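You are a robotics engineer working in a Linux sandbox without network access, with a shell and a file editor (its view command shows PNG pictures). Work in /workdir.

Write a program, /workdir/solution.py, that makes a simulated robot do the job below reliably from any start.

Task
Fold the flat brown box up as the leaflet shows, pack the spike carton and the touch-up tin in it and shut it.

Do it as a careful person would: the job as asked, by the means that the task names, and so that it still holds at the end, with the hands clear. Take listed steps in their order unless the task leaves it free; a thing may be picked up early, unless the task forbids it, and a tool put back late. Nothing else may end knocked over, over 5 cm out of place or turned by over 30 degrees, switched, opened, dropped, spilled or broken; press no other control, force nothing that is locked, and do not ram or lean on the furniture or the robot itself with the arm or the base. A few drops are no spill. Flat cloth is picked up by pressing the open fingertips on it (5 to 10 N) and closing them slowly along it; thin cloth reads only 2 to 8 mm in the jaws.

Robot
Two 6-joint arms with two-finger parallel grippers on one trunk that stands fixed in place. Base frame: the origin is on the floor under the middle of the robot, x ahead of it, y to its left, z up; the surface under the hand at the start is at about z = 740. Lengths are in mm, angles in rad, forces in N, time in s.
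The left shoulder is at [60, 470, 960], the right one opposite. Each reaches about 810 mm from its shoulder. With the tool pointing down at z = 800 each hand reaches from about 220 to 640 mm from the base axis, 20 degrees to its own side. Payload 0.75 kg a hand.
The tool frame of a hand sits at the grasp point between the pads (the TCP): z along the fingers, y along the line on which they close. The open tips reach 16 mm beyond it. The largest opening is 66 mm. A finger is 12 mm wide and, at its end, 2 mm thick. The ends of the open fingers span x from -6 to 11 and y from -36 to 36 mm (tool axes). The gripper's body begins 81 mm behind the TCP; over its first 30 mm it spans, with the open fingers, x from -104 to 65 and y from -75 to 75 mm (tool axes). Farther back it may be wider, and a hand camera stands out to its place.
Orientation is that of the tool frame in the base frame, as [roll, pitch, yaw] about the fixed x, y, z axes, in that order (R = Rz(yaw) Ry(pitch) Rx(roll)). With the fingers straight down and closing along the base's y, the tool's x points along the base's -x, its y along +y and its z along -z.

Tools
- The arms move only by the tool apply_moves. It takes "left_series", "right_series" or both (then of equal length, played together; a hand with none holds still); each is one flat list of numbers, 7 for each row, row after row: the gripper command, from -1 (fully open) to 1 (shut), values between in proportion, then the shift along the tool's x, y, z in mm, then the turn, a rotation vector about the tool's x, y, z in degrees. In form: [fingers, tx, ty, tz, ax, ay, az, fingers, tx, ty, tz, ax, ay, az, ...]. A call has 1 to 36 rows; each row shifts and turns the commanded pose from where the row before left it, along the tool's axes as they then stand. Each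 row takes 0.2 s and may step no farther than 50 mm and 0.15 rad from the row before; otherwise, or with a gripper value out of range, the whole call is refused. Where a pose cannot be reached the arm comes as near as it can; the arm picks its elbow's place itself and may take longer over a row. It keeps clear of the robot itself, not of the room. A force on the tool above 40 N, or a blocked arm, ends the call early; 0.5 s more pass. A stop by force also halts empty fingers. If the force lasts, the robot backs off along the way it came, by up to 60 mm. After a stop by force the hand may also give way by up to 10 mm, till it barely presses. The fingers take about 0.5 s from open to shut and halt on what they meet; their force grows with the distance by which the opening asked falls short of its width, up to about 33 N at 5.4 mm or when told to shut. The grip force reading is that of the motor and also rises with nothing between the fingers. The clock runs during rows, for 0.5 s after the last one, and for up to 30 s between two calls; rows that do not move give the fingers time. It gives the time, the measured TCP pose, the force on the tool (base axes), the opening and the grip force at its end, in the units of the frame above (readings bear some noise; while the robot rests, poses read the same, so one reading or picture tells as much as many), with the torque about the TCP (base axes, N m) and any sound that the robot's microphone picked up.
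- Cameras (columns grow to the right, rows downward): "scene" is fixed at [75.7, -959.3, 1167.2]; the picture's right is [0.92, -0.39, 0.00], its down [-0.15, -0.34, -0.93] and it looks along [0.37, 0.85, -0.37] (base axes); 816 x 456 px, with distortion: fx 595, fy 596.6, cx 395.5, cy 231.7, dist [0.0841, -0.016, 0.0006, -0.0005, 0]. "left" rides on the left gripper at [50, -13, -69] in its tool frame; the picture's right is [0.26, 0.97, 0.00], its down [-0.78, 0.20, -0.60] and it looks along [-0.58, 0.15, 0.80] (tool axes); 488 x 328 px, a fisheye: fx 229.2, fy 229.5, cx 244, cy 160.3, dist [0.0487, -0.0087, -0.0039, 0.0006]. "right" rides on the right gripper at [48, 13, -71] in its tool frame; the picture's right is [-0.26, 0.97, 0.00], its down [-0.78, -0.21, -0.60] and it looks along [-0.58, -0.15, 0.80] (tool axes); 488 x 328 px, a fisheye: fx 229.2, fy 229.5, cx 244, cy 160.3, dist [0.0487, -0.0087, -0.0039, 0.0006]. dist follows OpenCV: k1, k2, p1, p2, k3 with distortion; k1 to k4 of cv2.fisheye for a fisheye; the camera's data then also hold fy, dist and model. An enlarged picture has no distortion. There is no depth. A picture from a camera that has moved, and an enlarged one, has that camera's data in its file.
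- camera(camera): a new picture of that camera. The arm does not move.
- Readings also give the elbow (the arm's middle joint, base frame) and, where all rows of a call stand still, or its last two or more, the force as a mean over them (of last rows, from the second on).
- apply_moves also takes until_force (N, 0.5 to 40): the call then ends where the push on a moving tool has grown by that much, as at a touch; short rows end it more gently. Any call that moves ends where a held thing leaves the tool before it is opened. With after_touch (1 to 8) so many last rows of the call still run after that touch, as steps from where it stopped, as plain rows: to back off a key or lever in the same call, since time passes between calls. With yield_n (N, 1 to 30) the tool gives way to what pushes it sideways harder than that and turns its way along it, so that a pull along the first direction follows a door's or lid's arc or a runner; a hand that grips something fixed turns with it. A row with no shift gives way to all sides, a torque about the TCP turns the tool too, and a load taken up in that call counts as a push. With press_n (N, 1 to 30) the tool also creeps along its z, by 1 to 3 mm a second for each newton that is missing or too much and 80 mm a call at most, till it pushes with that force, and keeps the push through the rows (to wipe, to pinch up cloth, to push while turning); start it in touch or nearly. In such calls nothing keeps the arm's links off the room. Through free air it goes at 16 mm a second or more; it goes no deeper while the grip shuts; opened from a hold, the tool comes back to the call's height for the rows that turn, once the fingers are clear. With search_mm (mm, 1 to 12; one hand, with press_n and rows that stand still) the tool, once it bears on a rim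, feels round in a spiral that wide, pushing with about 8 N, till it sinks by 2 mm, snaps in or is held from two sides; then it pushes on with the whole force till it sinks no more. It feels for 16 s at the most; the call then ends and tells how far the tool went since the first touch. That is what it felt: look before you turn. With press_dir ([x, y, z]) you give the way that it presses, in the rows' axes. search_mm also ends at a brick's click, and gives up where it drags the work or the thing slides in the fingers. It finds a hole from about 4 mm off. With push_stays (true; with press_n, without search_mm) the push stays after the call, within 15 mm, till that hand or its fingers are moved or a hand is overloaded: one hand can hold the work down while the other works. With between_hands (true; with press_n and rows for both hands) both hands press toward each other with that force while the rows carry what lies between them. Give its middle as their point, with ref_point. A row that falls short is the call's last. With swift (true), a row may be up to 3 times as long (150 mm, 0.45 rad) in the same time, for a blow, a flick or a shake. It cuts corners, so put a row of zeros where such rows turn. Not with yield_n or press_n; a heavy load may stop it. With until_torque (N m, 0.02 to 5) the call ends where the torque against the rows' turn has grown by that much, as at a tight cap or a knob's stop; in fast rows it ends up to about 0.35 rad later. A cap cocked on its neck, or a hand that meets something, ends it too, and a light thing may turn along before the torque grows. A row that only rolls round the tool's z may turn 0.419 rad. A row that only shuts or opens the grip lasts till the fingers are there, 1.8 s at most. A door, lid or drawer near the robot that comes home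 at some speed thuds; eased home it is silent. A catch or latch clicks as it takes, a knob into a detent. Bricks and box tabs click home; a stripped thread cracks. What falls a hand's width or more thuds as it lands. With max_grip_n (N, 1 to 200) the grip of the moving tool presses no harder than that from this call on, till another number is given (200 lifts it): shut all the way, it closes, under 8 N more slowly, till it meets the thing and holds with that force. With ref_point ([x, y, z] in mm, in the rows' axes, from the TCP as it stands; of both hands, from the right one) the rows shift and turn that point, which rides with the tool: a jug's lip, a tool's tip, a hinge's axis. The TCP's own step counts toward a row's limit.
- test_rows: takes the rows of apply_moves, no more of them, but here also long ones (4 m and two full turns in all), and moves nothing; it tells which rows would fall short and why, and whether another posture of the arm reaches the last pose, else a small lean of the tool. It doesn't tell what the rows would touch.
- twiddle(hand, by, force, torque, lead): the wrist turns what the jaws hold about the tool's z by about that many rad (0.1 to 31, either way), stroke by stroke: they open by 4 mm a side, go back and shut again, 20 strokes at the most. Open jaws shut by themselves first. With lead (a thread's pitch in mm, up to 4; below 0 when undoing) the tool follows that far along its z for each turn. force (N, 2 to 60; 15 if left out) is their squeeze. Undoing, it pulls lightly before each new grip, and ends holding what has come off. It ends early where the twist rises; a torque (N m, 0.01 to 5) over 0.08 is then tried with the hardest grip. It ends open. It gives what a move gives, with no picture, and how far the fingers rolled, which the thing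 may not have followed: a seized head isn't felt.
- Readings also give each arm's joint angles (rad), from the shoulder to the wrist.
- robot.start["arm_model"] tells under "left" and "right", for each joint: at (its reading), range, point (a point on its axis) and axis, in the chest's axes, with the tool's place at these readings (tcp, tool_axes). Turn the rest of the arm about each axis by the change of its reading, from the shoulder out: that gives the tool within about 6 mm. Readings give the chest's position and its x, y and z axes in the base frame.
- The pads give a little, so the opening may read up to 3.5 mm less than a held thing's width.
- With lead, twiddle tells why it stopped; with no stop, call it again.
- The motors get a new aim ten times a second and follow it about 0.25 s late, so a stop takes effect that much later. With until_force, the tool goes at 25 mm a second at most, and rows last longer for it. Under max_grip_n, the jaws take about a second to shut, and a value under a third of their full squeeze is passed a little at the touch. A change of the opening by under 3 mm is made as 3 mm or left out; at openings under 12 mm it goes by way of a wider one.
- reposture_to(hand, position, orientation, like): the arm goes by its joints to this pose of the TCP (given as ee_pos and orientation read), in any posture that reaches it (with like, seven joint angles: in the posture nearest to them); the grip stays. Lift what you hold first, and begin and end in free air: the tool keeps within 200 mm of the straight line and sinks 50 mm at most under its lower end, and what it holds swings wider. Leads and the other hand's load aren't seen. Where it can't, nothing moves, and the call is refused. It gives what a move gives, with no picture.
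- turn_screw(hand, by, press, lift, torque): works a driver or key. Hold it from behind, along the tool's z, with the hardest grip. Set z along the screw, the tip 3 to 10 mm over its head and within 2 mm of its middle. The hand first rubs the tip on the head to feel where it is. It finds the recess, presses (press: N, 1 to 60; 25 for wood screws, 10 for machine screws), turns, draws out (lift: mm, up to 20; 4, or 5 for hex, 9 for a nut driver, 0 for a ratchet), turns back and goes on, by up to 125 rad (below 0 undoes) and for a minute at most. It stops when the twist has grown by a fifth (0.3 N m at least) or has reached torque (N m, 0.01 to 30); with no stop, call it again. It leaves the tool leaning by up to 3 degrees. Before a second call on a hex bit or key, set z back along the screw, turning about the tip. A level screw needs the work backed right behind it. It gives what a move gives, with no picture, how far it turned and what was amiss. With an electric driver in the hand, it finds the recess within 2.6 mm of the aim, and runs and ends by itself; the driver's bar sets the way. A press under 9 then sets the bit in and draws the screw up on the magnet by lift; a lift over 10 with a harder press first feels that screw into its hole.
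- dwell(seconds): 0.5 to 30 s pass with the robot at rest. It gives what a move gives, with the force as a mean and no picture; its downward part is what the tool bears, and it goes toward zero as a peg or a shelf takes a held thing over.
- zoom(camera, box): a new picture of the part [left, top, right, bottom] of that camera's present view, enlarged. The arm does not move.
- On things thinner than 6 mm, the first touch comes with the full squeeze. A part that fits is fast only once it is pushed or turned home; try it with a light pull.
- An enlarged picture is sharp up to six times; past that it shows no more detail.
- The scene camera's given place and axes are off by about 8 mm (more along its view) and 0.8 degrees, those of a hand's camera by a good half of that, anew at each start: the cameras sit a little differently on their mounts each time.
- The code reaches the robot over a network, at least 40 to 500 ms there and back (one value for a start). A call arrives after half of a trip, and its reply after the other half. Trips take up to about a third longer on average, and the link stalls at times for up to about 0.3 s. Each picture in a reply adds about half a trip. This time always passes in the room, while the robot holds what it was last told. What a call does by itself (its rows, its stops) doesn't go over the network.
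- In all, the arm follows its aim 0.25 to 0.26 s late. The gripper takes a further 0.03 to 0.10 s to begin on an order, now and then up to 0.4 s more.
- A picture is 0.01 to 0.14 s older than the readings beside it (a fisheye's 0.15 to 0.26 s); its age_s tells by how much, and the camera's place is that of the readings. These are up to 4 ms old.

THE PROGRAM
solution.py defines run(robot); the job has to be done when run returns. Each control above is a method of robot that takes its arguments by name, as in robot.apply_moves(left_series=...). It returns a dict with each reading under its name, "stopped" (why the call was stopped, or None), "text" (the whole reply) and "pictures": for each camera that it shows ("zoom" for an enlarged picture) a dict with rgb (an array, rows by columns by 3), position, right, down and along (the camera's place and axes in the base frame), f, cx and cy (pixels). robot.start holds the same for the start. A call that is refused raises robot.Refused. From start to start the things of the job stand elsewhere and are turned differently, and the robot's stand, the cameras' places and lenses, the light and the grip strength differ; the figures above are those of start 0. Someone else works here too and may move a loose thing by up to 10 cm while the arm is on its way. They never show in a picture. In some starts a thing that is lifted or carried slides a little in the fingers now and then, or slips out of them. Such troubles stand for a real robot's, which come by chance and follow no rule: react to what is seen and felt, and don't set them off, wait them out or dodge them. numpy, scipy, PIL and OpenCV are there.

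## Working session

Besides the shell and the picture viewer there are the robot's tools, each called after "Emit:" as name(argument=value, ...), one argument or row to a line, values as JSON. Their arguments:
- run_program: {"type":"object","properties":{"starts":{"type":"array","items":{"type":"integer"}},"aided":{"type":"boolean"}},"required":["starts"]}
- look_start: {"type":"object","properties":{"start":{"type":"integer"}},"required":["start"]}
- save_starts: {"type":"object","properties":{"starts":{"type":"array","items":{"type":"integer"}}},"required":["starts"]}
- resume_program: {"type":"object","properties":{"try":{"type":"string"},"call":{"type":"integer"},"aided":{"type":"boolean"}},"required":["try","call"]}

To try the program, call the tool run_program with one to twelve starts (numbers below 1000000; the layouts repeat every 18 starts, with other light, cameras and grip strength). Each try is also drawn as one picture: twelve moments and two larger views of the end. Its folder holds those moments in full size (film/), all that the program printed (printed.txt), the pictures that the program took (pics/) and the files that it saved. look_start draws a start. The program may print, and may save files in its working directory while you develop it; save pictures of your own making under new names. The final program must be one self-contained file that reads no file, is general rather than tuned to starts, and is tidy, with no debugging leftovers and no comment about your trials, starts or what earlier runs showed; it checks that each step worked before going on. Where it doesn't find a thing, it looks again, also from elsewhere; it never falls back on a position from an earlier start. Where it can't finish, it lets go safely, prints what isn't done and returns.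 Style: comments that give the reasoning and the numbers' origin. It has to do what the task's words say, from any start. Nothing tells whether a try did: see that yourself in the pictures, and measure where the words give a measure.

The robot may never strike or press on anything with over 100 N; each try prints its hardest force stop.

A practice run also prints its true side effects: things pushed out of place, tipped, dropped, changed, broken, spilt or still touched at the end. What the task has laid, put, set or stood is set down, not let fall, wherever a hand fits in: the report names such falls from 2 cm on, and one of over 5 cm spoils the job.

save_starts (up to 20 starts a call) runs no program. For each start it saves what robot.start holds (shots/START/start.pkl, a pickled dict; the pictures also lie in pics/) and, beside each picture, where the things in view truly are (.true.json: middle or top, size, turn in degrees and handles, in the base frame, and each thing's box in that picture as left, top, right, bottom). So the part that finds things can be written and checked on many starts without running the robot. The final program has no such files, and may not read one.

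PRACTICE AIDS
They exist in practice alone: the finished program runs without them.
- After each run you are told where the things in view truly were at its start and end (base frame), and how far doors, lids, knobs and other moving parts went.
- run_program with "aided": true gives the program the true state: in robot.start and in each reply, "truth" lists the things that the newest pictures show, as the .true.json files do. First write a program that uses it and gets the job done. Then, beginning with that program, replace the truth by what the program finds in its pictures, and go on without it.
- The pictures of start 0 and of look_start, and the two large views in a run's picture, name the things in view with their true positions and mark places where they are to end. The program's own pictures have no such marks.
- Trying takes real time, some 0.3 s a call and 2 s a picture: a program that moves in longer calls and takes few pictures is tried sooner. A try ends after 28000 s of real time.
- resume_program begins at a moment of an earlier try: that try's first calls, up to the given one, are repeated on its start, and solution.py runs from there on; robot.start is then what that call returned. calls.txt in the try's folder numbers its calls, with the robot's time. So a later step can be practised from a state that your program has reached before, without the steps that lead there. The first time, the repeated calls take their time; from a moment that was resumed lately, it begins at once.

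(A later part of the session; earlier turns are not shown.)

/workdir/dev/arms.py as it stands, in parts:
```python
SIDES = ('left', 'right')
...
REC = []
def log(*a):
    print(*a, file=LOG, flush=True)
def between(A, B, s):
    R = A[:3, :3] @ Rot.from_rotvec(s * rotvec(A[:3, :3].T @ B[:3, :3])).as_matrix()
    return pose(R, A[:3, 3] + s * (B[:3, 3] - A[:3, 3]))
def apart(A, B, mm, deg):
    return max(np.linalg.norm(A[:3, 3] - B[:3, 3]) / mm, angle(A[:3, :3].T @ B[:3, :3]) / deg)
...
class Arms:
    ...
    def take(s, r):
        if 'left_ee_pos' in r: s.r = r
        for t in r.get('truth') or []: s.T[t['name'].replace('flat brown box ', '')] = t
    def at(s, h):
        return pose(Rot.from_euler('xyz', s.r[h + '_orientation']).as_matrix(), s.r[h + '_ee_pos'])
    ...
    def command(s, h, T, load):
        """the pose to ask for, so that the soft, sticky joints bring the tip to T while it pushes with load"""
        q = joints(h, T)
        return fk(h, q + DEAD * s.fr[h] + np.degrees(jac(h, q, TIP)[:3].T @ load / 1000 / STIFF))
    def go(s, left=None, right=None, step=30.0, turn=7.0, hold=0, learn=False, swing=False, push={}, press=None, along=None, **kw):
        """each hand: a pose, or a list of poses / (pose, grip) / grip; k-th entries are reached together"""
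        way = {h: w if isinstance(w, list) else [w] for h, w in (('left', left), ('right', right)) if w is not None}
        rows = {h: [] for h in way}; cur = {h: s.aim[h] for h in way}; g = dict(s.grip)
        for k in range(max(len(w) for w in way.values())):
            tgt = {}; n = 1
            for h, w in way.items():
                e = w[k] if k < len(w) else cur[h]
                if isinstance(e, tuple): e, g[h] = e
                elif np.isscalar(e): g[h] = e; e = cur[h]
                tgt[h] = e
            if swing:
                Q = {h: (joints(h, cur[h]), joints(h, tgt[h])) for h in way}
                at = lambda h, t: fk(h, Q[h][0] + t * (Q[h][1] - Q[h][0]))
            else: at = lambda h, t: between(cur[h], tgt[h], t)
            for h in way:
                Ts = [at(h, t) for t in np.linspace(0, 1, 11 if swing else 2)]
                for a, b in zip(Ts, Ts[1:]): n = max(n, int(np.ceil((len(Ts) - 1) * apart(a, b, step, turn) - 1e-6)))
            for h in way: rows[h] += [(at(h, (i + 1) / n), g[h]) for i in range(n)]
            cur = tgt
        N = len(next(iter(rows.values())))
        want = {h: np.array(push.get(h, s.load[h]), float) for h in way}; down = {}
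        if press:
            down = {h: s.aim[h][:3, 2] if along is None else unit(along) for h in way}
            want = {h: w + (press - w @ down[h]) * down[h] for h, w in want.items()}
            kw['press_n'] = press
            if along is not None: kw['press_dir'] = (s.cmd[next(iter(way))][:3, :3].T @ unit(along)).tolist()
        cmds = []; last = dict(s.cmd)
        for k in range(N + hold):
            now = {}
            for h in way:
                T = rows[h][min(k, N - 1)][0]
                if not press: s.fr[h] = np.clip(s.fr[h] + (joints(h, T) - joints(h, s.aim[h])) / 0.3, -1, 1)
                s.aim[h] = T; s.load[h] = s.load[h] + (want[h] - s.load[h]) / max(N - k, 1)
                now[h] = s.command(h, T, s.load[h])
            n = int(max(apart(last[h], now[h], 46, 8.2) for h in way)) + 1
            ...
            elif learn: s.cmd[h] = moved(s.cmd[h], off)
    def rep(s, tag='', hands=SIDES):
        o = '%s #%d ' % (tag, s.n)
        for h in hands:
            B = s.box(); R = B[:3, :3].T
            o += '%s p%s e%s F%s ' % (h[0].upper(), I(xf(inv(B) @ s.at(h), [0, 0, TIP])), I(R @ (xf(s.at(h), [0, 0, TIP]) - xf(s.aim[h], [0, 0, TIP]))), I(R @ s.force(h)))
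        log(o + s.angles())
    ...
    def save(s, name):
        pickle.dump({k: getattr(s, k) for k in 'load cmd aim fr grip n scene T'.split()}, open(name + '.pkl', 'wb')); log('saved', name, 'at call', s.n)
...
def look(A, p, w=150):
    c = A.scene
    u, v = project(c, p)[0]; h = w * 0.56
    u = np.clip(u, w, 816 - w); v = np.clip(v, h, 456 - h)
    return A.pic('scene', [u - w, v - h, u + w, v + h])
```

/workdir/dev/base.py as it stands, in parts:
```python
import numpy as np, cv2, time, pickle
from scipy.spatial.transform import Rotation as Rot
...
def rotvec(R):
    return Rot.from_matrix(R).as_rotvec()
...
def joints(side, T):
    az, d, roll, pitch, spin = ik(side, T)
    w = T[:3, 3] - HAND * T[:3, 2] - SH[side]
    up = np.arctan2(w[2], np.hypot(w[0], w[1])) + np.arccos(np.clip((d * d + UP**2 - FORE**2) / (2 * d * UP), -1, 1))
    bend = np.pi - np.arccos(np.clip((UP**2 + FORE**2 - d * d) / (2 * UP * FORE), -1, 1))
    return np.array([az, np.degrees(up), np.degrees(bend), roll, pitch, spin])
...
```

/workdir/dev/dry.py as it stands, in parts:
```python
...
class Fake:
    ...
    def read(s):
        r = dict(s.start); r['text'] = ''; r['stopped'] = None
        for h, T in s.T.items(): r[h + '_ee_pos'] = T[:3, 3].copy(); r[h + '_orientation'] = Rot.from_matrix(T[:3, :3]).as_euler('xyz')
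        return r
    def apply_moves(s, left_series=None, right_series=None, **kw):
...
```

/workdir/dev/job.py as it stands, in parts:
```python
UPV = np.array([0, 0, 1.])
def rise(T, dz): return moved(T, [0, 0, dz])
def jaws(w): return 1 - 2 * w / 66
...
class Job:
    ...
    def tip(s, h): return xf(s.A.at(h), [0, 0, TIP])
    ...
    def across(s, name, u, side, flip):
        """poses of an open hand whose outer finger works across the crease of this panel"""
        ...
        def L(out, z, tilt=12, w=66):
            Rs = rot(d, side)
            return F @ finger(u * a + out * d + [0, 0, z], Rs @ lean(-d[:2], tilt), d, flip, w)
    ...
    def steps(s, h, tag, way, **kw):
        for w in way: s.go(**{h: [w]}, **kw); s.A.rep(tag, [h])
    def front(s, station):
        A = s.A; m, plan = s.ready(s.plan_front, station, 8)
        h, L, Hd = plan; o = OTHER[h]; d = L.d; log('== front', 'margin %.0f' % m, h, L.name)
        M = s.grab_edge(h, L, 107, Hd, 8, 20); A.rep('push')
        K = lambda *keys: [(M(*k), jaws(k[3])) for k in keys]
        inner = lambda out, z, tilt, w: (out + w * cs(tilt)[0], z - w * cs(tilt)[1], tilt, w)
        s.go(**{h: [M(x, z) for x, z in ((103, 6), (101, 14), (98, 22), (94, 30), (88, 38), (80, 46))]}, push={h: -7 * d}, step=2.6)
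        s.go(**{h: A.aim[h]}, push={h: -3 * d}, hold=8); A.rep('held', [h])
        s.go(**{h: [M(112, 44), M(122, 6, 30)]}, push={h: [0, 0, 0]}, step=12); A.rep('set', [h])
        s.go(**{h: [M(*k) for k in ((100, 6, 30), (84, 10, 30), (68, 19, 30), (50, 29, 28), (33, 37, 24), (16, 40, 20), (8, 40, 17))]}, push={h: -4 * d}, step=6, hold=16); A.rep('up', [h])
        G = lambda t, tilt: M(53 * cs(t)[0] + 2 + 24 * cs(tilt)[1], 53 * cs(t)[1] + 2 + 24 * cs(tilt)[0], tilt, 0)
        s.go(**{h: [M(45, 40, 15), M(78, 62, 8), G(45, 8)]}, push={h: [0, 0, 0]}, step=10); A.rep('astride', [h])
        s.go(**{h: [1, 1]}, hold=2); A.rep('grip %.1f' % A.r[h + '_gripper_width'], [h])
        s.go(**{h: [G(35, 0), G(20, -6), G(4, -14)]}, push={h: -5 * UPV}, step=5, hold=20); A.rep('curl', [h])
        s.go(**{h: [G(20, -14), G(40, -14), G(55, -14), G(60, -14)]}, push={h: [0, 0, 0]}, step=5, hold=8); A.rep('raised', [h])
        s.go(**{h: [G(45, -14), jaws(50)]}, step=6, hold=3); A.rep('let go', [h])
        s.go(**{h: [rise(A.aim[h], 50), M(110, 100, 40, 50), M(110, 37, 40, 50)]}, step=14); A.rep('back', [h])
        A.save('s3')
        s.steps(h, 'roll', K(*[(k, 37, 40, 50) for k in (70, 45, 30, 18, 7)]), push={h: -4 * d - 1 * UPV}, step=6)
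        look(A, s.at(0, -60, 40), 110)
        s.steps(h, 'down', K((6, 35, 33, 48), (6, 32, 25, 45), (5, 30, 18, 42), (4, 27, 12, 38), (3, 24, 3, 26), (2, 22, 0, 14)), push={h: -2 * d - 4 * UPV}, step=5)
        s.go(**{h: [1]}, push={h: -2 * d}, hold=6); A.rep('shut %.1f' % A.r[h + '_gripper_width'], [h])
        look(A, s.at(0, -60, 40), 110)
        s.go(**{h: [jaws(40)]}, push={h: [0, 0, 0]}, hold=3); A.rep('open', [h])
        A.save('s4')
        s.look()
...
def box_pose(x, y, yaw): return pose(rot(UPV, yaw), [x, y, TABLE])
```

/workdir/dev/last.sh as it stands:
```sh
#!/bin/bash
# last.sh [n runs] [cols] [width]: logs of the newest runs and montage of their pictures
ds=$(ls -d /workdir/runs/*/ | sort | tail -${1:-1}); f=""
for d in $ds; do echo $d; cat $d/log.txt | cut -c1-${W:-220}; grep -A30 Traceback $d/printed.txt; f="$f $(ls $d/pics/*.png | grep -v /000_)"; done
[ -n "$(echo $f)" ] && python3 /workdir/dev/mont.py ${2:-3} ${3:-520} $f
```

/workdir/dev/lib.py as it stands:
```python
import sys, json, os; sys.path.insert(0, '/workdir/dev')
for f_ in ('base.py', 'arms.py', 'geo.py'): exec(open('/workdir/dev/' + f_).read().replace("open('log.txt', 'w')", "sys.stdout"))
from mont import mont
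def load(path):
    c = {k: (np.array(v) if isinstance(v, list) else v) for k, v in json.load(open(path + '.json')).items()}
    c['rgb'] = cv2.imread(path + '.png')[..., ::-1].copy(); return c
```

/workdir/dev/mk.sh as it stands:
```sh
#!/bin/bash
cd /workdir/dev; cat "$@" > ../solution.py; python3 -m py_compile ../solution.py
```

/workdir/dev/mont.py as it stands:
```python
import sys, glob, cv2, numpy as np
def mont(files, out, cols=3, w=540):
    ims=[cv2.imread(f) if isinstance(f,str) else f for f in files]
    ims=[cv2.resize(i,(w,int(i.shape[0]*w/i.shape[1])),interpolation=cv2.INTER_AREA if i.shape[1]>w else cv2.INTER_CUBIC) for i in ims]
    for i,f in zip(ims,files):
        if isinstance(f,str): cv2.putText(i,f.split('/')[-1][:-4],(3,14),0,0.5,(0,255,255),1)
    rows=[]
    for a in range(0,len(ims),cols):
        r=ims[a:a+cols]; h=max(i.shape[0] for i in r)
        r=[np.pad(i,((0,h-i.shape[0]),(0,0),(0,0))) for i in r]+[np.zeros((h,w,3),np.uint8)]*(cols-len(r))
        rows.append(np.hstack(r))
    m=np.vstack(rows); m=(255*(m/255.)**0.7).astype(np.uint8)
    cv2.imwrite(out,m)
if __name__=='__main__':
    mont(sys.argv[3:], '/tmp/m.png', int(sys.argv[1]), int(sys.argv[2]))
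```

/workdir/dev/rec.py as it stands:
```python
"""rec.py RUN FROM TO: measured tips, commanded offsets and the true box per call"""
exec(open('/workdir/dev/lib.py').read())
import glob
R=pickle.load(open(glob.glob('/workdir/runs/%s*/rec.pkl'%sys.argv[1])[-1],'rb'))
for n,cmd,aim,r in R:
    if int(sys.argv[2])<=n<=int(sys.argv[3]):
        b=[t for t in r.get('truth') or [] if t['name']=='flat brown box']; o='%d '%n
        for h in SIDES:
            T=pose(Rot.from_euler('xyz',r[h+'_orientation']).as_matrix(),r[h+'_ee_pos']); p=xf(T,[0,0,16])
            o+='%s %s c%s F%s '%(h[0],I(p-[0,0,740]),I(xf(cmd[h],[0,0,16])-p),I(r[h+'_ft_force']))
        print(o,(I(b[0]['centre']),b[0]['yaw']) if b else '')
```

```bash
cd /workdir; dev/last.sh 1 2 800 2>&1 | grep -v '^push\|^135\|^over 12' | sed 's/,74[12]) y/)/; s/ t0//'
```

```text
/workdir/runs/040_start3/
== fold sideR margin 17 right (-36, 0, 1)
   table at 0.7
edge #7 L p(-14,34,10) e(-1,-3,-1) F(2,-3,31) R p(105,49,6) e(-1,14,0) F(12,6,8) box(442,10)-164 
lifted #9 R p(75,49,56) e(-14,14,12) F(7,-1,4) box(444,11)-164 RS=66 
set #12 R p(121,35,13) e(1,0,0) F(5,4,3) box(444,11)-164 RS=32 
over 18 #16 R p(41,36,22) e(-3,0,1) F(8,-2,19) box(444,11)-164 RBE=-77 RFE=-77 RS=161 
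rest #21 R p(82,36,82) e(0,0,-1) F(0,-1,-3) box(443,11)-164 RBE=-41 RFE=-41 RS=94 
== slide (370,-125) margin 34 {'left': -110, 'right': 110}
slid #31 box(376,-101)-173 RBE=-41 RFE=-41 RS=92 WT=1 
== fold sideL margin 17 right (36, 24, -1)
   table at 0.1
edge #38 L p(8,18,9) e(0,-6,0) F(7,-10,31) R p(-108,43,7) e(-1,3,0) F(-14,-2,6) box(375,-98)-173 RBE=-41 RFE=-41 RS=92 WT=1 
lifted #40 R p(-87,41,48) e(1,1,5) F(-16,1,2) box(375,-98)-173 LS=49 RBE=-41 RFE=-41 RS=92 WT=1 
set #43 R p(-119,39,13) e(-2,-1,1) F(-1,0,1) box(376,-98)-173 LS=22 RBE=-41 RFE=-41 RS=92 WT=1 
over 18 #47 R p(-36,40,20) e(4,0,2) F(-11,0,19) box(377,-98)-173 LBE=-79 LFE=-79 LS=161 RBE=-41 RFE=-41 RS=92 WT=1 
rest #52 R p(-80,42,85) e(-1,1,3) F(-1,-1,-4) box(377,-97)-173 LBE=-43 LFE=-43 LS=95 RBE=-41 RFE=-41 RS=92 WT=1 
saved s1 at call 52
== ear bearR margin 22 right
grip 2.0 #59 L p(-24,-65,9) e(2,-4,0) F(3,-3,22) R p(90,112,25) e(1,0,1) F(5,4,3) box(376,-98)-173 LBE=-43 LFE=-43 LS=94 RBE=-7 RFE=-41 RS=92 WT=1 
over #61 R p(63,51,24) e(2,0,0) F(4,2,2) box(376,-98)-173 LBE=-43 LFE=-43 LS=94 RBE=139 RFE=-41 RS=90 WT=1 
rest #65 box(376,-97)-173 LBE=-43 LFE=-43 LS=94 RBE=80 RFE=-41 RS=92 WT=1 
== ear bearL margin 22 right
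grip 2.0 #71 L p(25,-44,8) e(0,-3,0) F(0,0,20) R p(-89,112,19) e(1,1,-5) F(-9,-3,-2) box(376,-98)-173 LBE=-4 LFE=-43 LS=88 RBE=80 RFE=-41 RS=92 WT=1 
over #73 R p(-69,50,20) e(0,4,-4) F(3,4,-2) box(372,-100)-176 LBE=140 LFE=-43 LS=84 RBE=80 RFE=-41 RS=92 WT=1 
rest #77 box(372,-98)-176 LBE=81 LFE=-43 LS=86 RBE=80 RFE=-41 RS=92 WT=1 
== slide (372,-3) margin 35 {'left': -110, 'right': 170}
slid #87 box(371,-6)-179 LBE=81 LFE=-43 LS=86 RBE=80 RFE=-40 RS=92 WT=1 
== ear fearR margin 15 left
grip 2.0 #93 L p(90,-112,23) e(1,-2,-1) F(4,-9,4) R p(3,60,-1) e(4,3,0) F(4,4,22) box(370,-4)-179 LBE=81 LFE=-43 LS=86 RBE=80 RS=89 WT=1 
over #95 L p(67,-47,24) e(4,2,0) F(5,-6,4) box(371,-3)-179 LBE=81 LFE=-43 LS=86 RBE=80 RFE=141 RS=87 WT=1 
rest #99 box(371,-3)-179 LBE=81 LFE=-43 LS=86 RBE=80 RFE=82 RS=86 WT=1 
== ear fearL margin 18 left
grip 2.0 #105 L p(-90,-114,19) e(-1,-3,-5) F(-11,8,0) R p(5,59,-1) e(4,3,0) F(4,3,21) box(372,-2)-179 LBE=81 LFE=-9 LS=90 RBE=80 RFE=82 RS=86 WT=1 
over #107 L p(-57,-50,21) e(4,1,-3) F(5,-6,-1) box(372,-2,743) y-179 t1 BW=1 LBE=81 LFE=136 LS=92 RBE=80 RFE=82 RS=86 WT=1 
rest #111 box(372,-1)-179 LBE=81 LFE=79 LS=89 RBE=80 RFE=82 RS=86 WT=1 
saved s2 at call 112
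== front margin 16 left (10, 10, 1)
   table at 5.8
edge #119 L p(-7,-157,9) e(6,-2,0) F(5,-8,8) R p(-8,21,-1) e(2,3,0) F(5,7,27) box(372,-1)-179 LBE=81 LFE=79 LS=89 RBE=80 RFE=82 RS=86 
held #122 L p(-8,-118,68) e(4,12,9) F(-1,0,-3) box(373,-1)-179 IW=21 LBE=81 LFE=79 LS=89 RBE=80 RFE=82 RS=86 
set #123 L p(-14,-175,31) e(0,0,3) F(-1,-1,3) box(373,-1)-179 IW=21 LBE=81 LFE=79 LS=89 RBE=80 RFE=82 RS=86 
up #125 L p(-11,-54,58) e(1,3,3) F(3,-7,1) box(373,0)-179 FW=83 IW=22 LBE=81 LFE=88 LS=84 RBE=80 RFE=89 RS=85 WT=3 
astride #126 L p(-12,-125,70) e(-2,-2,1) F(0,-1,1) box(374,0)-179 FW=44 IW=22 LBE=81 LFE=81 LS=84 RBE=80 RFE=82 RS=85 WT=3 
grip 2.3 #127 L p(-13,-122,70) e(-2,0,1) F(0,1,1) box(373,1)-179 FW=46 IW=32 LBE=81 LFE=81 LS=84 RBE=80 RFE=82 RS=85 WT=6 
curl #128 L p(-10,-131,33) e(1,-2,-2) F(5,-5,4) box(373,1)-179 FW=8 IW=86 LBE=81 LFE=79 LS=84 RBE=80 RFE=82 RS=85 WT=12 
raised #129 L p(-10,-103,75) e(0,-1,-2) F(6,-8,-2) box(374,1)-179 FW=59 IW=45 LBE=81 LFE=83 LS=83 RBE=80 RFE=84 RS=84 WT=4 
let go #130 L p(-11,-114,67) e(-1,-1,-1) F(-7,8,-3) box(374,1)-179 FW=33 IW=49 LBE=81 LFE=79 LS=83 RBE=80 RFE=82 RS=84 WT=3 
back #131 L p(-12,-170,61) e(0,0,3) F(-1,0,2) box(374,1)-179 FW=30 IW=48 LBE=81 LFE=79 LS=83 RBE=80 RFE=82 RS=84 WT=3 
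saved s3 at call 131
roll #132 L p(-12,-124,62) e(1,7,4) F(4,-5,3) box(374,1)-179 FW=57 IW=60 LBE=81 LFE=83 LS=82 RBE=80 RFE=84 RS=84 WT=6 
roll #133 L p(-12,-100,63) e(1,5,4) F(4,-5,4) box(374,1)-179 FW=74 IW=66 LBE=81 LFE=86 LS=82 RBE=80 RFE=87 RS=84 WT=7 
roll #134 L p(-11,-86,62) e(2,5,3) F(2,-4,3) box(374,1)-179 FW=85 IW=66 LBE=81 LFE=89 LS=82 RBE=80 RFE=89 RS=84 WT=7 
roll #135 L p(-10,-73,62) e(3,5,3) F(4,-5,3) box(374,1)-179 FW=90 IW=65 LBE=81 LFE=91 LS=82 RBE=80 RFE=90 RS=84 WT=7 
roll #136 L p(-10,-63,61) e(2,4,2) F(6,-8,5) box(374,1)-179 FW=90 IW=70 LBE=81 LFE=91 LS=82 RBE=80 RFE=91 RS=84 WT=8 
down #138 L p(-10,-63,53) e(2,2,-1) F(3,-3,3) box(374,1)-179 FW=90 IW=84 LBE=81 LFE=91 LS=82 RBE=80 RFE=91 RS=84 WT=11 
down #139 L p(-8,-62,46) e(3,3,-1) F(5,-5,4) box(374,1)-179 FW=90 IW=97 LBE=81 LFE=91 LS=82 RBE=80 RFE=91 RS=84 WT=12 
down #140 L p(-7,-61,42) e(4,3,0) F(5,-3,5) box(374,1)-179 FW=90 IW=106 LBE=81 LFE=91 LS=82 RBE=80 RFE=91 RS=84 WT=12 
   !! 141 ['stopped in row 2 (left hand): the held thing left the tool; the commanded pose is now the measured one']
TROUBLE stopped in row 2 (left hand): the held thing left the tool; the commanded pose is now the measured one
```

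```bash
cd /workdir; python3 dev/rec.py 040 139 141; python3 - <<'E'
import pickle
R=pickle.load(open('/workdir/runs/040_start3/rec.pkl','rb'))
for r in R[-3:]: print(r[3]['left_gripper_width'], r[3]['left_grip_force'], r[3]['stopped'])
print([k for k in R[-1][3]])
E
```

```text
139 l (381,63,46) c(-4,1,-8) F(-5,5,4) r (382,-19,0) c(-23,-10,-34) F(0,-5,22)  ('(374,1,741)', -179.0)
140 l (380,62,42) c(-4,1,-9) F(-5,3,5) r (382,-19,0) c(-23,-10,-34) F(0,-4,22)  ('(374,1,741)', -179.0)
141 l (379,64,38) c(-3,0,-11) F(4,-5,2) r (382,-19,0) c(-23,-10,-34) F(-1,-1,4)  ('(374,2,741)', -179.0)
45.2 0.4 None
42.3 0.7 None
41.6 6.2 stopped in row 2 (left hand): the held thing left the tool; the commanded pose is now the measured one
['stopped', 'text', 't', 'left_ee_pos', 'left_orientation', 'left_ft_force', 'left_torque', 'left_gripper_width', 'left_grip_force', 'left_joint angles', 'left_elbow', 'right_ee_pos', 'right_orientation', 'right_ft_force', 'right_torque', 'right_gripper_width', 'right_grip_force', 'right_joint angles', 'right_elbow', "left joints allow a turn about the tool's z of", 'chest position', 'chest axes', 'stopped in row 2 (left hand)', 'truth']
```

View /tmp/m.png

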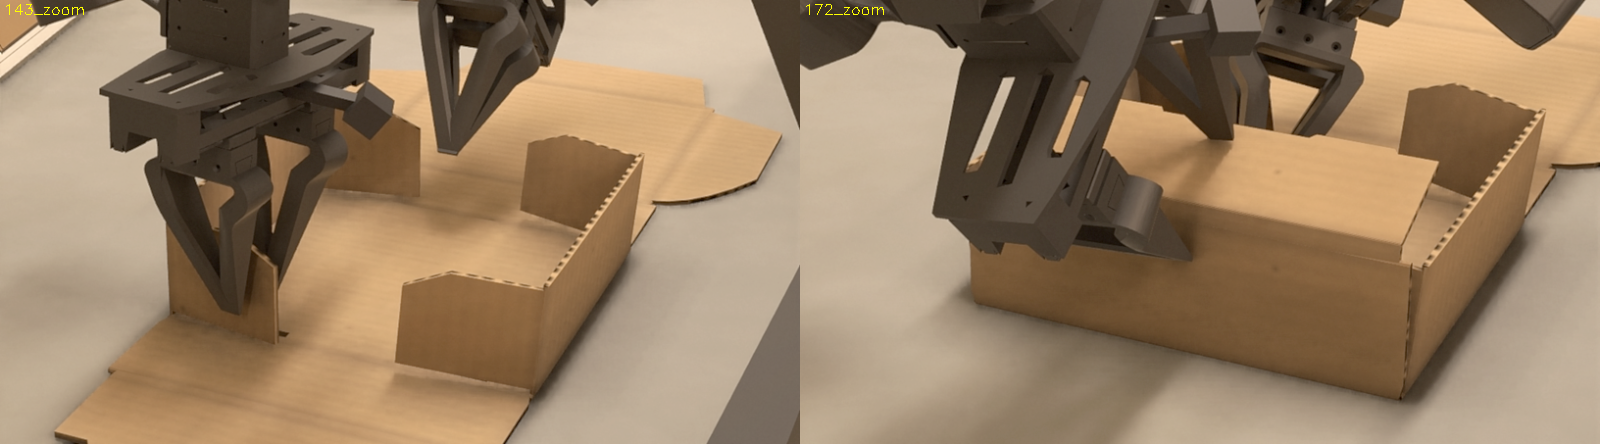

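```bash
cd /workdir/dev; cp ../runs/040_start3/s3.pkl s3.pkl; python3 - <<'E'
s=open('arms.py').read()
a=s.index("        cmds = []; last = dict(s.cmd)"); b=s.index("        for h in way:\n            off = s.at(h)")
new='''        todo = []
        for k in range(N + hold):
            for h in way:
                T, s.grip[h] = rows[h][min(k, N - 1)]
                if not press: s.fr[h] = np.clip(s.fr[h] + (joints(h, T) - joints(h, s.aim[h])) / 0.3, -1, 1)
                s.aim[h] = T; s.load[h] = s.load[h] + (want[h] - s.load[h]) / max(N - k, 1)
            todo.append({h: (s.command(h, s.aim[h], s.load[h]), s.grip[h]) for h in way})
        why = s.send(todo, down, carrying, kw)
        if why: return why
'''
s=s[:a]+new+s[b:]
s=s.replace("press=None, along=None, **kw):","press=None, along=None, carrying=False, **kw):")
new='''    def send(s, todo, down, carrying, kw):
        slips = 0
        while todo:
            args = {h + '_series': [] for h in todo[0]}; sent = []
            while todo and len(sent) < 36:
                n = int(max(apart(s.cmd[h], T, 46, 8.2) for h, (T, _) in todo[0].items())) + 1
                for h, (T, grip) in todo[0].items():
                    T = between(s.cmd[h], T, 1 / n); R = s.cmd[h][:3, :3]; shift = T[:3, 3] - s.cmd[h][:3, 3]; s.cmd[h] = T
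                    if down: shift -= (shift @ down[h]) * down[h]
                    args[h + '_series'] += [float(grip), *(R.T @ shift).tolist(), *np.degrees(rotvec(R.T @ T[:3, :3])).tolist()]
                sent.append(todo.pop(0) if n == 1 else todo[0])
            r = s.robot.apply_moves(**args, **kw); s.take(r); s.n += 1
            extra = [l for l in r['text'].split('\\n') if l and not l.startswith(('t:', 'left_', 'right_', 'chest', 'left joints', 'right joints', 'stops so far'))]
            REC.append((s.n, dict(s.cmd), dict(s.aim), {k: v for k, v in r.items() if k != 'pictures'})); pickle.dump(REC, open('rec.pkl', 'wb'))
            if extra: log('   !!', s.n, extra)
            why = r['stopped'] or ('out of reach' if 'out of reach' in r['text'] else None)
            if why:
                s.cmd = {h: s.at(h) for h in SIDES}; slips += 1
                if 'left the tool' in why and not carrying and slips < 6:
                    todo = sent[int(re.search(r'row (\\d+)', why)[1]) - 1:] + todo
                    idle = {h: (s.command(h, s.aim[h], 0.85 * s.load[h]), s.grip[h]) for h in SIDES if not down}
                    todo = [{**idle, **row} for row in todo[:1] + todo]
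                    continue
                for h in SIDES: s.aim[h] = s.cmd[h]; s.fr[h] = np.zeros(6); s.load[h] = np.zeros(3)
                return why
'''
a=s.index("    def rep(s"); s=s[:a]+new+s[a:]
open('arms.py','w').write(s)
s=open('base.py').read(); s=s.replace("time, pickle","time, pickle, re"); open('base.py','w').write(s)
s=open('job.py').read()
s=s.replace("        A.save('s3')\n","        A.save('s3'); s.roll(h, M, d)\n    def roll(s, h, M, d):\n        A = s.A; K = lambda *keys: [(M(*k), jaws(k[3])) for k in keys]\n")
a=s.index("        s.steps(h, 'roll'"); b=s.index("        s.go(**{h: [jaws(40)]}")
new='''        s.go(**{h: K(*[(k, 37, 40, 50) for k in (70, 30, 8)])}, push={h: -3 * d - 1 * UPV}, step=6); A.rep('roll', [h])
        s.go(**{h: K((6, 34, 30, 50), (5, 31, 20, 50))}, push={h: -2 * d - 4 * UPV}, step=4, turn=4); A.rep('tilt', [h])
        s.go(**{h: [jaws(40)]}); A.rep('40', [h])
        s.go(**{h: K((4, 27, 10, 40), (3, 24, 0, 40))}, step=4, turn=4); A.rep('down', [h])
        s.go(**{h: [jaws(25)]}); A.rep('25', [h])
        s.go(**{h: K((3, 22, 0, 25))}, step=4, turn=4); A.rep('down', [h])
        s.go(**{h: [jaws(14)]}); A.rep('14', [h])
        s.go(**{h: [1]}, push={h: -2 * d}, hold=6); A.rep('shut %.1f' % A.r[h + '_gripper_width'], [h])
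        look(A, s.at(0, -60, 40), 110)
'''
s=s[:a]+new+s[b:]
s=s.replace("s.go(**{h: [jaws(40)]}); A.rep('40', [h])\n        s.go(**{h: K((4, 27, 10, 40), (3, 24, 0, 40))}, step=4, turn=4); A.rep('down', [h])\n        s.go(**{h: [jaws(25)]}); A.rep('25', [h])\n        s.go(**{h: K((3, 22, 0, 25))}, step=4, turn=4); A.rep('down', [h])\n        s.go(**{h: [jaws(14)]}); A.rep('14', [h])\n","s.steps(h, 'down', K((4, 28, 12, 40), (3, 25, 5, 30), (3, 23, 0, 20), (2, 22, 0, 12)), step=3, turn=4)\n")
open('job.py','w').write(s)
E
cat > e21.py <<'E'
def run(robot):
    try: work(robot)
    except (Trouble, RuntimeError) as e: log('TROUBLE', e)
def work(robot):
    J = Job(robot, '/workdir/dev/s3.pkl'); A = J.A
    J.B = box_pose(372, -1, -179); L = J.across('front', 10, 10, 1); M = lambda *k: rise(L(*k), 5.8)
    J.roll('left', M, L.d)
E
./mk.sh base.py arms.py geo.py job.py e21.py
```

```text
(no output)
```

Emit:
resume_program(
  try="040_start3",
  call=131,
  aided=true,
)

```text
start 3: the program ran to its end; ended at 385 s after 9 calls; force stops 0; side effects: kit box is still touched; kit box inner is still touched; picture: runs/041_start3/film.png
truly, at the start (base frame, mm): flat brown box middle [442.0, 9.0, 742.0], turned -164.0 degrees; spike carton middle [620.0, 271.0, 750.0], turned 24.0 degrees; flat brown box inside top [442.0, 8.0, 743.0], turned -164.0 degrees; touch-up tin middle [347.0, 264.0, 750.0], turned 120.0 degrees; flat brown box right side middle [333.0, -23.0, 742.0], turned to -0.0 degrees (shut 90.0, open 0.0); flat brown box right front ear middle [303.0, 81.0, 742.0], turned to -0.0 degrees (shut 90.0, open 0.0); flat brown box right back ear middle [364.0, -126.0, 742.0], turned to -0.0 degrees (shut 90.0, open 0.0);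 flat brown box inner wall middle [395.0, 170.0, 742.0], turned to 0.0 degrees (shut 90.0, open 0.0); flat brown box wall top middle [403.0, 142.0, 742.0], turned to -0.0 degrees (shut 90.0, open 0.0); flat brown box front wall middle [411.0, 113.0, 742.0], turned to 0.0 degrees (shut 90.0, open 0.0); flat brown box back wall middle [473.0, -94.0, 742.0], turned to -0.1 degrees (shut 90.0, open 0.0); flat brown box right lid wing middle [404.0, -225.0, 741.0], turned to -0.0 degrees (shut 90.0, open 0.0); flat brown box left front ear middle [520.0, 144.0, 742.0], turned to -0.0 degrees (shut 90.0, open 0.0); flat brown box left side middle [551.0, 41.0, 742.0], turned to -0.0 degrees (shut 90.0, open 0.0); flat brown box lid middle [502.0, -193.0, 741.0], turned to 0.1 degrees (shut 90.0, open 0.0); flat brown box left back ear middle [581.0, -62.0, 742.0], turned to -0.0 degrees (shut 90.0, open 0.0)
truly, at the end (base frame, mm): flat brown box middle [374.0, 1.0, 741.0], turned -179.0 degrees; spike carton middle [620.0, 271.0, 750.0], turned 24.0 degrees; flat brown box inside top [374.0, 0.0, 743.0], turned -179.0 degrees; touch-up tin middle [347.0, 264.0, 750.0], turned 120.0 degrees; flat brown box inner wall middle [373.0, 65.0, 780.0], turned to 114.8 degrees (shut 90.0, open 0.0); flat brown box wall top middle [373.0, 83.0, 798.0], turned to 28.8 degrees (shut 90.0, open 0.0); flat brown box front wall middle [373.0, 84.0, 768.0], turned to 88.4 degrees (shut 90.0, open 0.0); flat brown box left front ear middle [432.0, 81.0, 769.0], turned to 89.4 degrees (shut 90.0, open 0.0); flat brown box left back ear middle [434.0, -81.0, 769.0], turned to 80.8 degrees (shut 90.0, open 0.0); flat brown box right front ear middle [314.0, 79.0, 769.0], turned to 89.4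 degrees (shut 90.0, open 0.0); flat brown box back wall middle [375.0, -107.0, 741.0], turned to 0.2 degrees (shut 90.0, open 0.0); flat brown box left side middle [462.0, 2.0, 768.0], turned to 87.1 degrees (shut 90.0, open 0.0); flat brown box right back ear middle [316.0, -82.0, 769.0], turned to 80.1 degrees (shut 90.0, open 0.0); flat brown box right side middle [286.0, 0.0, 768.0], turned to 87.1 degrees (shut 90.0, open 0.0); flat brown box lid middle [376.0, -210.0, 742.0], turned to -0.2 degrees (shut 90.0, open 0.0); flat brown box left lid wing middle [479.0, -212.0, 742.0], turned to 0.2 degrees (shut 90.0, open 0.0)
truly, parts that move: flat brown box right side turns from 90 (shut) to 0 (open) degrees: -0 at the start, -0 to 160.7 on the way, 87.1 at the end; flat brown box right front ear turns from 90 (shut) to 0 (open) degrees: -0 at the start, -77.2 to 140.9 on the way, 89.4 at the end; flat brown box right back ear turns from 90 (shut) to 0 (open) degrees: -0 at the start, -77.2 to 139 on the way, 80.1 at the end; flat brown box inner wall turns from 90 (shut) to 0 (open) degrees: 0 at the start, 0 to 124.2 on the way, 114.8 at the end; flat brown box wall top turns from 90 (shut) to 0 (open) degrees: -0 at the start, -0 to 39.5 on the way, 28.8 at the end; flat brown box front wall turns from 90 (shut) to 0 (open) degrees: 0 at the start, -0.1 to 90.5 on the way, 88.4 at the end; flat brown box back wall turns from 90 (shut) to 0 (open) degrees: -0.1 at the start, -0.1 to 1.1 on the way, 0.2 at the end; flat brown box right lid wing turns from 90 (shut) to 0 (open) degrees: -0 at the start, -0 to 0.7 on the way, 0.6 at the end
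```

```bash
cd /workdir; dev/last.sh 1 2 800 2>&1 | sed 's/,74[12]) y/)/; s/ t0//'
```

```text
/workdir/runs/041_start3/
roll #132 L p(-12,-65,61) e(1,3,3) F(4,-5,3) box(374,1)-179 FW=90 IW=69 LBE=81 LFE=91 LS=82 RBE=80 RFE=90 RS=84 WT=8 
tilt #133 L p(-9,-60,44) e(3,1,-1) F(5,-4,4) box(374,1)-179 FW=90 IW=98 LBE=81 LFE=91 LS=82 RBE=80 RFE=91 RS=84 WT=12 
down #134 L p(-7,-62,40) e(3,2,3) F(4,-4,7) box(374,1)-179 FW=90 IW=110 LBE=81 LFE=91 LS=83 RBE=80 RFE=91 RS=84 WT=14 
down #135 L p(-7,-64,37) e(4,4,5) F(5,-5,12) box(374,1)-179 FW=90 IW=115 LBE=81 LFE=91 LS=84 RBE=80 RFE=91 RS=84 WT=18 
down #136 L p(-6,-67,35) e(4,6,7) F(7,-6,14) box(374,1)-179 FW=90 IW=118 LBE=81 LFE=90 LS=85 RBE=80 RFE=90 RS=85 WT=24 
down #137 L p(-6,-69,35) e(4,6,8) F(-1,2,13) box(374,1)-179 FW=90 IW=119 LBE=81 LFE=90 LS=86 RBE=80 RFE=90 RS=86 WT=30 
shut 14.8 #138 L p(-7,-73,36) e(3,3,8) F(2,-5,13) box(374,1)-179 FW=90 IW=124 LBE=81 LFE=90 LS=87 RBE=80 RFE=90 RS=87 WT=39 
open #140 L p(-9,-72,33) e(1,3,6) F(2,0,2) box(374,1)-179 FW=88 IW=115 LBE=81 LFE=89 LS=87 RBE=80 RFE=89 RS=87 WT=29 
saved s4 at call 140
```

```bash
cd /workdir/dev; python3 - <<'E'
s=open('job.py').read()
s=s.replace("K((4, 28, 12, 40), (3, 25, 5, 30), (3, 23, 0, 20), (2, 22, 0, 12)), step=3, turn=4)","K((4, 26, 12, 42), (3, 18, 5, 36), (3, 8, 0, 32), (3, 6, 0, 24), (2, 6, 0, 16)), push={h: -1 * d - 5 * UPV}, step=3, turn=4)")
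open('job.py','w').write(s)
E
./mk.sh base.py arms.py geo.py job.py e21.py
```

```text
(no output)
```

Emit:
resume_program(
  try="040_start3",
  call=131,
  aided=true,
)

```text
start 3: the program ran to its end; ended at 390 s after 12 calls; force stops 0; side effects: kit box is still touched; kit box inner is still touched; picture: runs/042_start3/film.png
truly, at the start (base frame, mm): flat brown box middle [442.0, 9.0, 742.0], turned -164.0 degrees; spike carton middle [620.0, 271.0, 750.0], turned 24.0 degrees; flat brown box inside top [442.0, 8.0, 743.0], turned -164.0 degrees; touch-up tin middle [347.0, 264.0, 750.0], turned 120.0 degrees; flat brown box right side middle [333.0, -23.0, 742.0], turned to -0.0 degrees (shut 90.0, open 0.0); flat brown box right front ear middle [303.0, 81.0, 742.0], turned to -0.0 degrees (shut 90.0, open 0.0); flat brown box right back ear middle [364.0, -126.0, 742.0], turned to -0.0 degrees (shut 90.0, open 0.0); flat brown box inner wall middle [395.0, 170.0, 742.0], turned to 0.0 degrees (shut 90.0, open 0.0); flat brown box wall top middle [403.0, 142.0, 742.0], turned to -0.0 degrees (shut 90.0, open 0.0); flat brown box front wall middle [411.0, 113.0, 742.0], turned to 0.0 degrees (shut 90.0, open 0.0); flat brown box back wall middle [473.0, -94.0, 742.0], turned to -0.1 degrees (shut 90.0, open 0.0); flat brown box right lid wing middle [404.0, -225.0, 741.0], turned to -0.0 degrees (shut 90.0, open 0.0); flat brown box left front ear middle [520.0, 144.0, 742.0], turned to -0.0 degrees (shut 90.0, open 0.0); flat brown box left side middle [551.0, 41.0, 742.0], turned to -0.0 degrees (shut 90.0, open 0.0); flat brown box lid middle [502.0, -193.0, 741.0], turned to 0.1 degrees (shut 90.0, open 0.0);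 flat brown box left back ear middle [581.0, -62.0, 742.0], turned to -0.0 degrees (shut 90.0, open 0.0)
truly, at the end (base frame, mm): flat brown box middle [374.0, 3.0, 741.0], turned -180.0 degrees; spike carton middle [620.0, 271.0, 750.0], turned 24.0 degrees; flat brown box inside top [374.0, 1.0, 743.0], turned -180.0 degrees; touch-up tin middle [347.0, 264.0, 750.0], turned 120.0 degrees; flat brown box front wall middle [374.0, 85.0, 768.0], turned to 88.8 degrees (shut 90.0, open 0.0); flat brown box inner wall middle [374.0, 69.0, 776.0], turned to 111.4 degrees (shut 90.0, open 0.0); flat brown box wall top middle [374.0, 83.0, 797.0], turned to 42.9 degrees (shut 90.0, open 0.0); flat brown box left front ear middle [432.0, 82.0, 769.0], turned to 89.5 degrees (shut 90.0, open 0.0); flat brown box right front ear middle [316.0, 81.0, 769.0], turned to 89.5 degrees (shut 90.0, open 0.0); flat brown box left back ear middle [434.0, -80.0, 769.0], turned to 80.8 degrees (shut 90.0, open 0.0); flat brown box back wall middle [375.0, -105.0, 742.0], turned to 0.2 degrees (shut 90.0, open 0.0); flat brown box left side middle [462.0, 3.0, 768.0], turned to 87.8 degrees (shut 90.0, open 0.0); flat brown box right back ear middle [316.0, -81.0, 769.0], turned to 80.0 degrees (shut 90.0, open 0.0); flat brown box right side middle [287.0, 2.0, 768.0], turned to 87.8 degrees (shut 90.0, open 0.0); flat brown box lid middle [376.0, -208.0, 742.0], turned to -0.2 degrees (shut 90.0, open 0.0); flat brown box right lid wing middle [273.0, -212.0, 742.0], turned to 0.6 degrees (shut 90.0, open 0.0)
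truly, parts that move: flat brown box right side turns from 90 (shut) to 0 (open) degrees: -0 at the start, -0 to 87.8 on the way, 87.8 at the end; flat brown box right front ear turns from 90 (shut) to 0 (open) degrees: -0 at the start, -0 to 90.9 on the way, 89.5 at the end; flat brown box right back ear turns from 90 (shut) to 0 (open) degrees: -0 at the start, -0 to 80.1 on the way, 80 at the end; flat brown box inner wall turns from 90 (shut) to 0 (open) degrees: 0 at the start, 0 to 126 on the way, 111.4 at the end; flat brown box wall top turns from 90 (shut) to 0 (open) degrees: -0 at the start, -0 to 58.4 on the way, 42.9 at the end; flat brown box front wall turns from 90 (shut) to 0 (open) degrees: 0 at the start, 0 to 90.5 on the way, 88.8 at the end; flat brown box back wall turns from 90 (shut) to 0 (open) degrees: -0.1 at the start, -0.1 to 0.3 on the way, 0.2 at the end; flat brown box right lid wing turns from 90 (shut) to 0 (open) degrees: -0 at the start, -0 to 0.6 on the way, 0.6 at the end
```

```bash
cd /workdir; dev/last.sh 1 1 800 2>&1 | sed 's/,74[12]) y/)/; s/ t0//'
```

```text
/workdir/runs/042_start3/
roll #132 L p(-12,-65,61) e(1,3,3) F(4,-5,3) box(374,1)-179 FW=90 IW=69 LBE=81 LFE=91 LS=82 RBE=80 RFE=90 RS=84 WT=8 
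tilt #133 L p(-9,-60,44) e(3,1,-1) F(5,-4,4) box(374,1)-179 FW=90 IW=98 LBE=81 LFE=91 LS=82 RBE=80 RFE=91 RS=84 WT=12 
down #134 L p(-8,-61,39) e(3,2,3) F(6,-4,7) box(374,1)-179 FW=90 IW=109 LBE=81 LFE=91 LS=82 RBE=80 RFE=91 RS=84 WT=14 
   !! 135 ['stopped in row 4 (left hand): the held thing left the tool; the commanded pose is now the measured one']
   !! 136 ['stopped in row 2 (left hand): the held thing left the tool; the commanded pose is now the measured one']
down #137 L p(-8,-63,28) e(2,0,3) F(0,1,6) box(374,2)-179 FW=90 IW=120 LBE=81 LFE=90 LS=85 RBE=80 RFE=90 RS=85 WT=21 
down #138 L p(-8,-64,14) e(2,1,0) F(1,-2,4) box(374,2)-179 FW=90 IW=124 LBE=81 LFE=90 LS=87 RBE=80 RFE=90 RS=87 WT=25 
down #139 L p(-7,-68,9) e(3,1,-3) F(-8,10,0) box(374,2)-179 FW=90 IW=126 LBE=81 LFE=90 LS=87 RBE=80 RFE=90 RS=87 WT=33 
down #140 L p(-7,-72,6) e(3,0,-5) F(-8,10,0) box(374,2)-179 FW=90 IW=122 LBE=81 LFE=90 LS=87 RBE=80 RFE=90 RS=87 WT=47 
shut 8.6 #141 L p(-7,-75,7) e(2,-4,-5) F(2,-5,-5) box(374,3)-180 FW=90 IW=121 LBE=81 LFE=90 LS=88 RBE=80 RFE=90 RS=88 WT=58 
open #143 L p(-6,-71,10) e(3,1,-2) F(-2,4,-3) box(374,3)-180 FW=89 IW=111 LBE=81 LFE=90 LS=88 RBE=80 RFE=90 RS=88 WT=43 
saved s4 at call 143
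```

```bash
cd /workdir/dev; cp ../runs/042_start3/s4.pkl s4.pkl; cat > e21.py <<'E'
def run(robot):
    try: work(robot)
    except (Trouble, RuntimeError) as e: log('TROUBLE', e)
def work(robot):
    J = Job(robot, '/workdir/dev/s4.pkl'); A = J.A; s = J; h = 'left'
    J.B = box_pose(374, 3, -180); L = J.across('front', 10, 10, 1); M = lambda *k: rise(L(*k), 5.8); d = L.d
    s.go(**{h: [M(3, 14, 0, 40), (M(2, 14, 0, 9), jaws(20))]}, step=4); A.rep('20', [h])
    for k in range(3):
        s.go(**{h: [1]}, hold=20); A.rep('shut %.1f' % A.r[h + '_gripper_width'], [h])
        s.go(**{h: [jaws(14)]}, hold=4); A.rep('open %.1f' % A.r[h + '_gripper_width'], [h])
    for N in (10, 16, 24):
        s.go(**{h: [jaws(16), M(2, 16, 0, 9)]}, push={h: [0, 0, 0]}, step=4, learn=True); A.rep('up', [h])
        s.go(**{h: [1]}, hold=10, max_grip_n=N); A.rep('grip %d %.1f %.1f' % (N, A.r[h + '_gripper_width'], A.r[h + '_grip_force']), [h])
        for F in (10, 18, 25):
            s.go(**{h: [A.aim[h]] * 2}, press=F, along=-UPV, hold=3); A.rep('press %d' % F, [h])
            if s.tip(h)[2] < 752: break
    s.go(**{h: [jaws(50)]}, push={h: [0, 0, 0]}, hold=3, max_grip_n=200); A.rep('open', [h])
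    look(A, s.at(0, -60, 40), 110)
E
./mk.sh base.py arms.py geo.py job.py e21.py
```

```text
(no output)
```

Emit:
resume_program(
  try="042_start3",
  call=143,
  aided=true,
)

```text
start 3: the program ran to its end; ended at 444 s after 24 calls; force stops 0; side effects: kit box is still touched; kit box inner is still touched; picture: runs/043_start3/film.png
truly, at the start (base frame, mm): flat brown box middle [442.0, 9.0, 742.0], turned -164.0 degrees; spike carton middle [620.0, 271.0, 750.0], turned 24.0 degrees; flat brown box inside top [442.0, 8.0, 743.0], turned -164.0 degrees; touch-up tin middle [347.0, 264.0, 750.0], turned 120.0 degrees; flat brown box right side middle [333.0, -23.0, 742.0], turned to -0.0 degrees (shut 90.0, open 0.0); flat brown box right front ear middle [303.0, 81.0, 742.0], turned to -0.0 degrees (shut 90.0, open 0.0); flat brown box right back ear middle [364.0, -126.0, 742.0], turned to -0.0 degrees (shut 90.0, open 0.0); flat brown box inner wall middle [395.0, 170.0, 742.0], turned to 0.0 degrees (shut 90.0, open 0.0); flat brown box wall top middle [403.0, 142.0, 742.0], turned to -0.0 degrees (shut 90.0, open 0.0); flat brown box front wall middle [411.0, 113.0, 742.0], turned to 0.0 degrees (shut 90.0, open 0.0); flat brown box back wall middle [473.0, -94.0, 742.0], turned to -0.1 degrees (shut 90.0, open 0.0); flat brown box right lid wing middle [404.0, -225.0, 741.0], turned to -0.0 degrees (shut 90.0, open 0.0); flat brown box left front ear middle [520.0, 144.0, 742.0], turned to -0.0 degrees (shut 90.0, open 0.0); flat brown box left side middle [551.0, 41.0, 742.0], turned to -0.0 degrees (shut 90.0, open 0.0); flat brown box lid middle [502.0, -193.0, 741.0], turned to 0.1 degrees (shut 90.0, open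 0.0); flat brown box left back ear middle [581.0, -62.0, 742.0], turned to -0.0 degrees (shut 90.0, open 0.0)
truly, at the end (base frame, mm): flat brown box middle [374.0, 7.0, 741.0], turned 179.0 degrees; spike carton middle [620.0, 271.0, 750.0], turned 24.0 degrees; flat brown box inside top [374.0, 6.0, 743.0], turned 179.0 degrees; touch-up tin middle [347.0, 264.0, 750.0], turned 120.0 degrees; flat brown box front wall middle [376.0, 90.0, 768.0], turned to 88.9 degrees (shut 90.0, open 0.0); flat brown box inner wall middle [375.0, 75.0, 775.0], turned to 109.8 degrees (shut 90.0, open 0.0); flat brown box wall top middle [376.0, 87.0, 797.0], turned to 50.0 degrees (shut 90.0, open 0.0); flat brown box left front ear middle [433.0, 85.0, 769.0], turned to 89.5 degrees (shut 90.0, open 0.0); flat brown box left back ear middle [431.0, -77.0, 769.0], turned to 80.7 degrees (shut 90.0, open 0.0); flat brown box right front ear middle [318.0, 87.0, 769.0], turned to 89.5 degrees (shut 90.0, open 0.0); flat brown box back wall middle [372.0, -101.0, 741.0], turned to 0.1 degrees (shut 90.0, open 0.0); flat brown box left side middle [461.0, 6.0, 768.0], turned to 88.4 degrees (shut 90.0, open 0.0); flat brown box right back ear middle [314.0, -75.0, 769.0], turned to 80.0 degrees (shut 90.0, open 0.0); flat brown box right side middle [287.0, 9.0, 768.0], turned to 88.3 degrees (shut 90.0, open 0.0); flat brown box lid middle [370.0, -204.0, 742.0], turned to -0.1 degrees (shut 90.0, open 0.0); flat brown box left lid wing middle [473.0, -209.0, 742.0], turned to 0.2 degrees (shut 90.0, open 0.0)
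truly, parts that move: flat brown box right side turns from 90 (shut) to 0 (open) degrees: -0 at the start, -0 to 88.3 on the way, 88.3 at the end; flat brown box right front ear turns from 90 (shut) to 0 (open) degrees: -0 at the start, -0 to 90.9 on the way, 89.5 at the end; flat brown box right back ear turns from 90 (shut) to 0 (open) degrees: -0 at the start, -0 to 80.1 on the way, 80 at the end; flat brown box inner wall turns from 90 (shut) to 0 (open) degrees: 0 at the start, 0 to 126 on the way, 109.8 at the end; flat brown box wall top turns from 90 (shut) to 0 (open) degrees: -0 at the start, -0 to 60.8 on the way, 50 at the end; flat brown box front wall turns from 90 (shut) to 0 (open) degrees: 0 at the start, 0 to 90.5 on the way, 88.9 at the end; flat brown box back wall turns from 90 (shut) to 0 (open) degrees: -0.1 at the start, -0.1 to 1.5 on the way, 0.1 at the end; flat brown box right lid wing turns from 90 (shut) to 0 (open) degrees: -0 at the start, -0 to 0.6 on the way, 0.6 at the end
```

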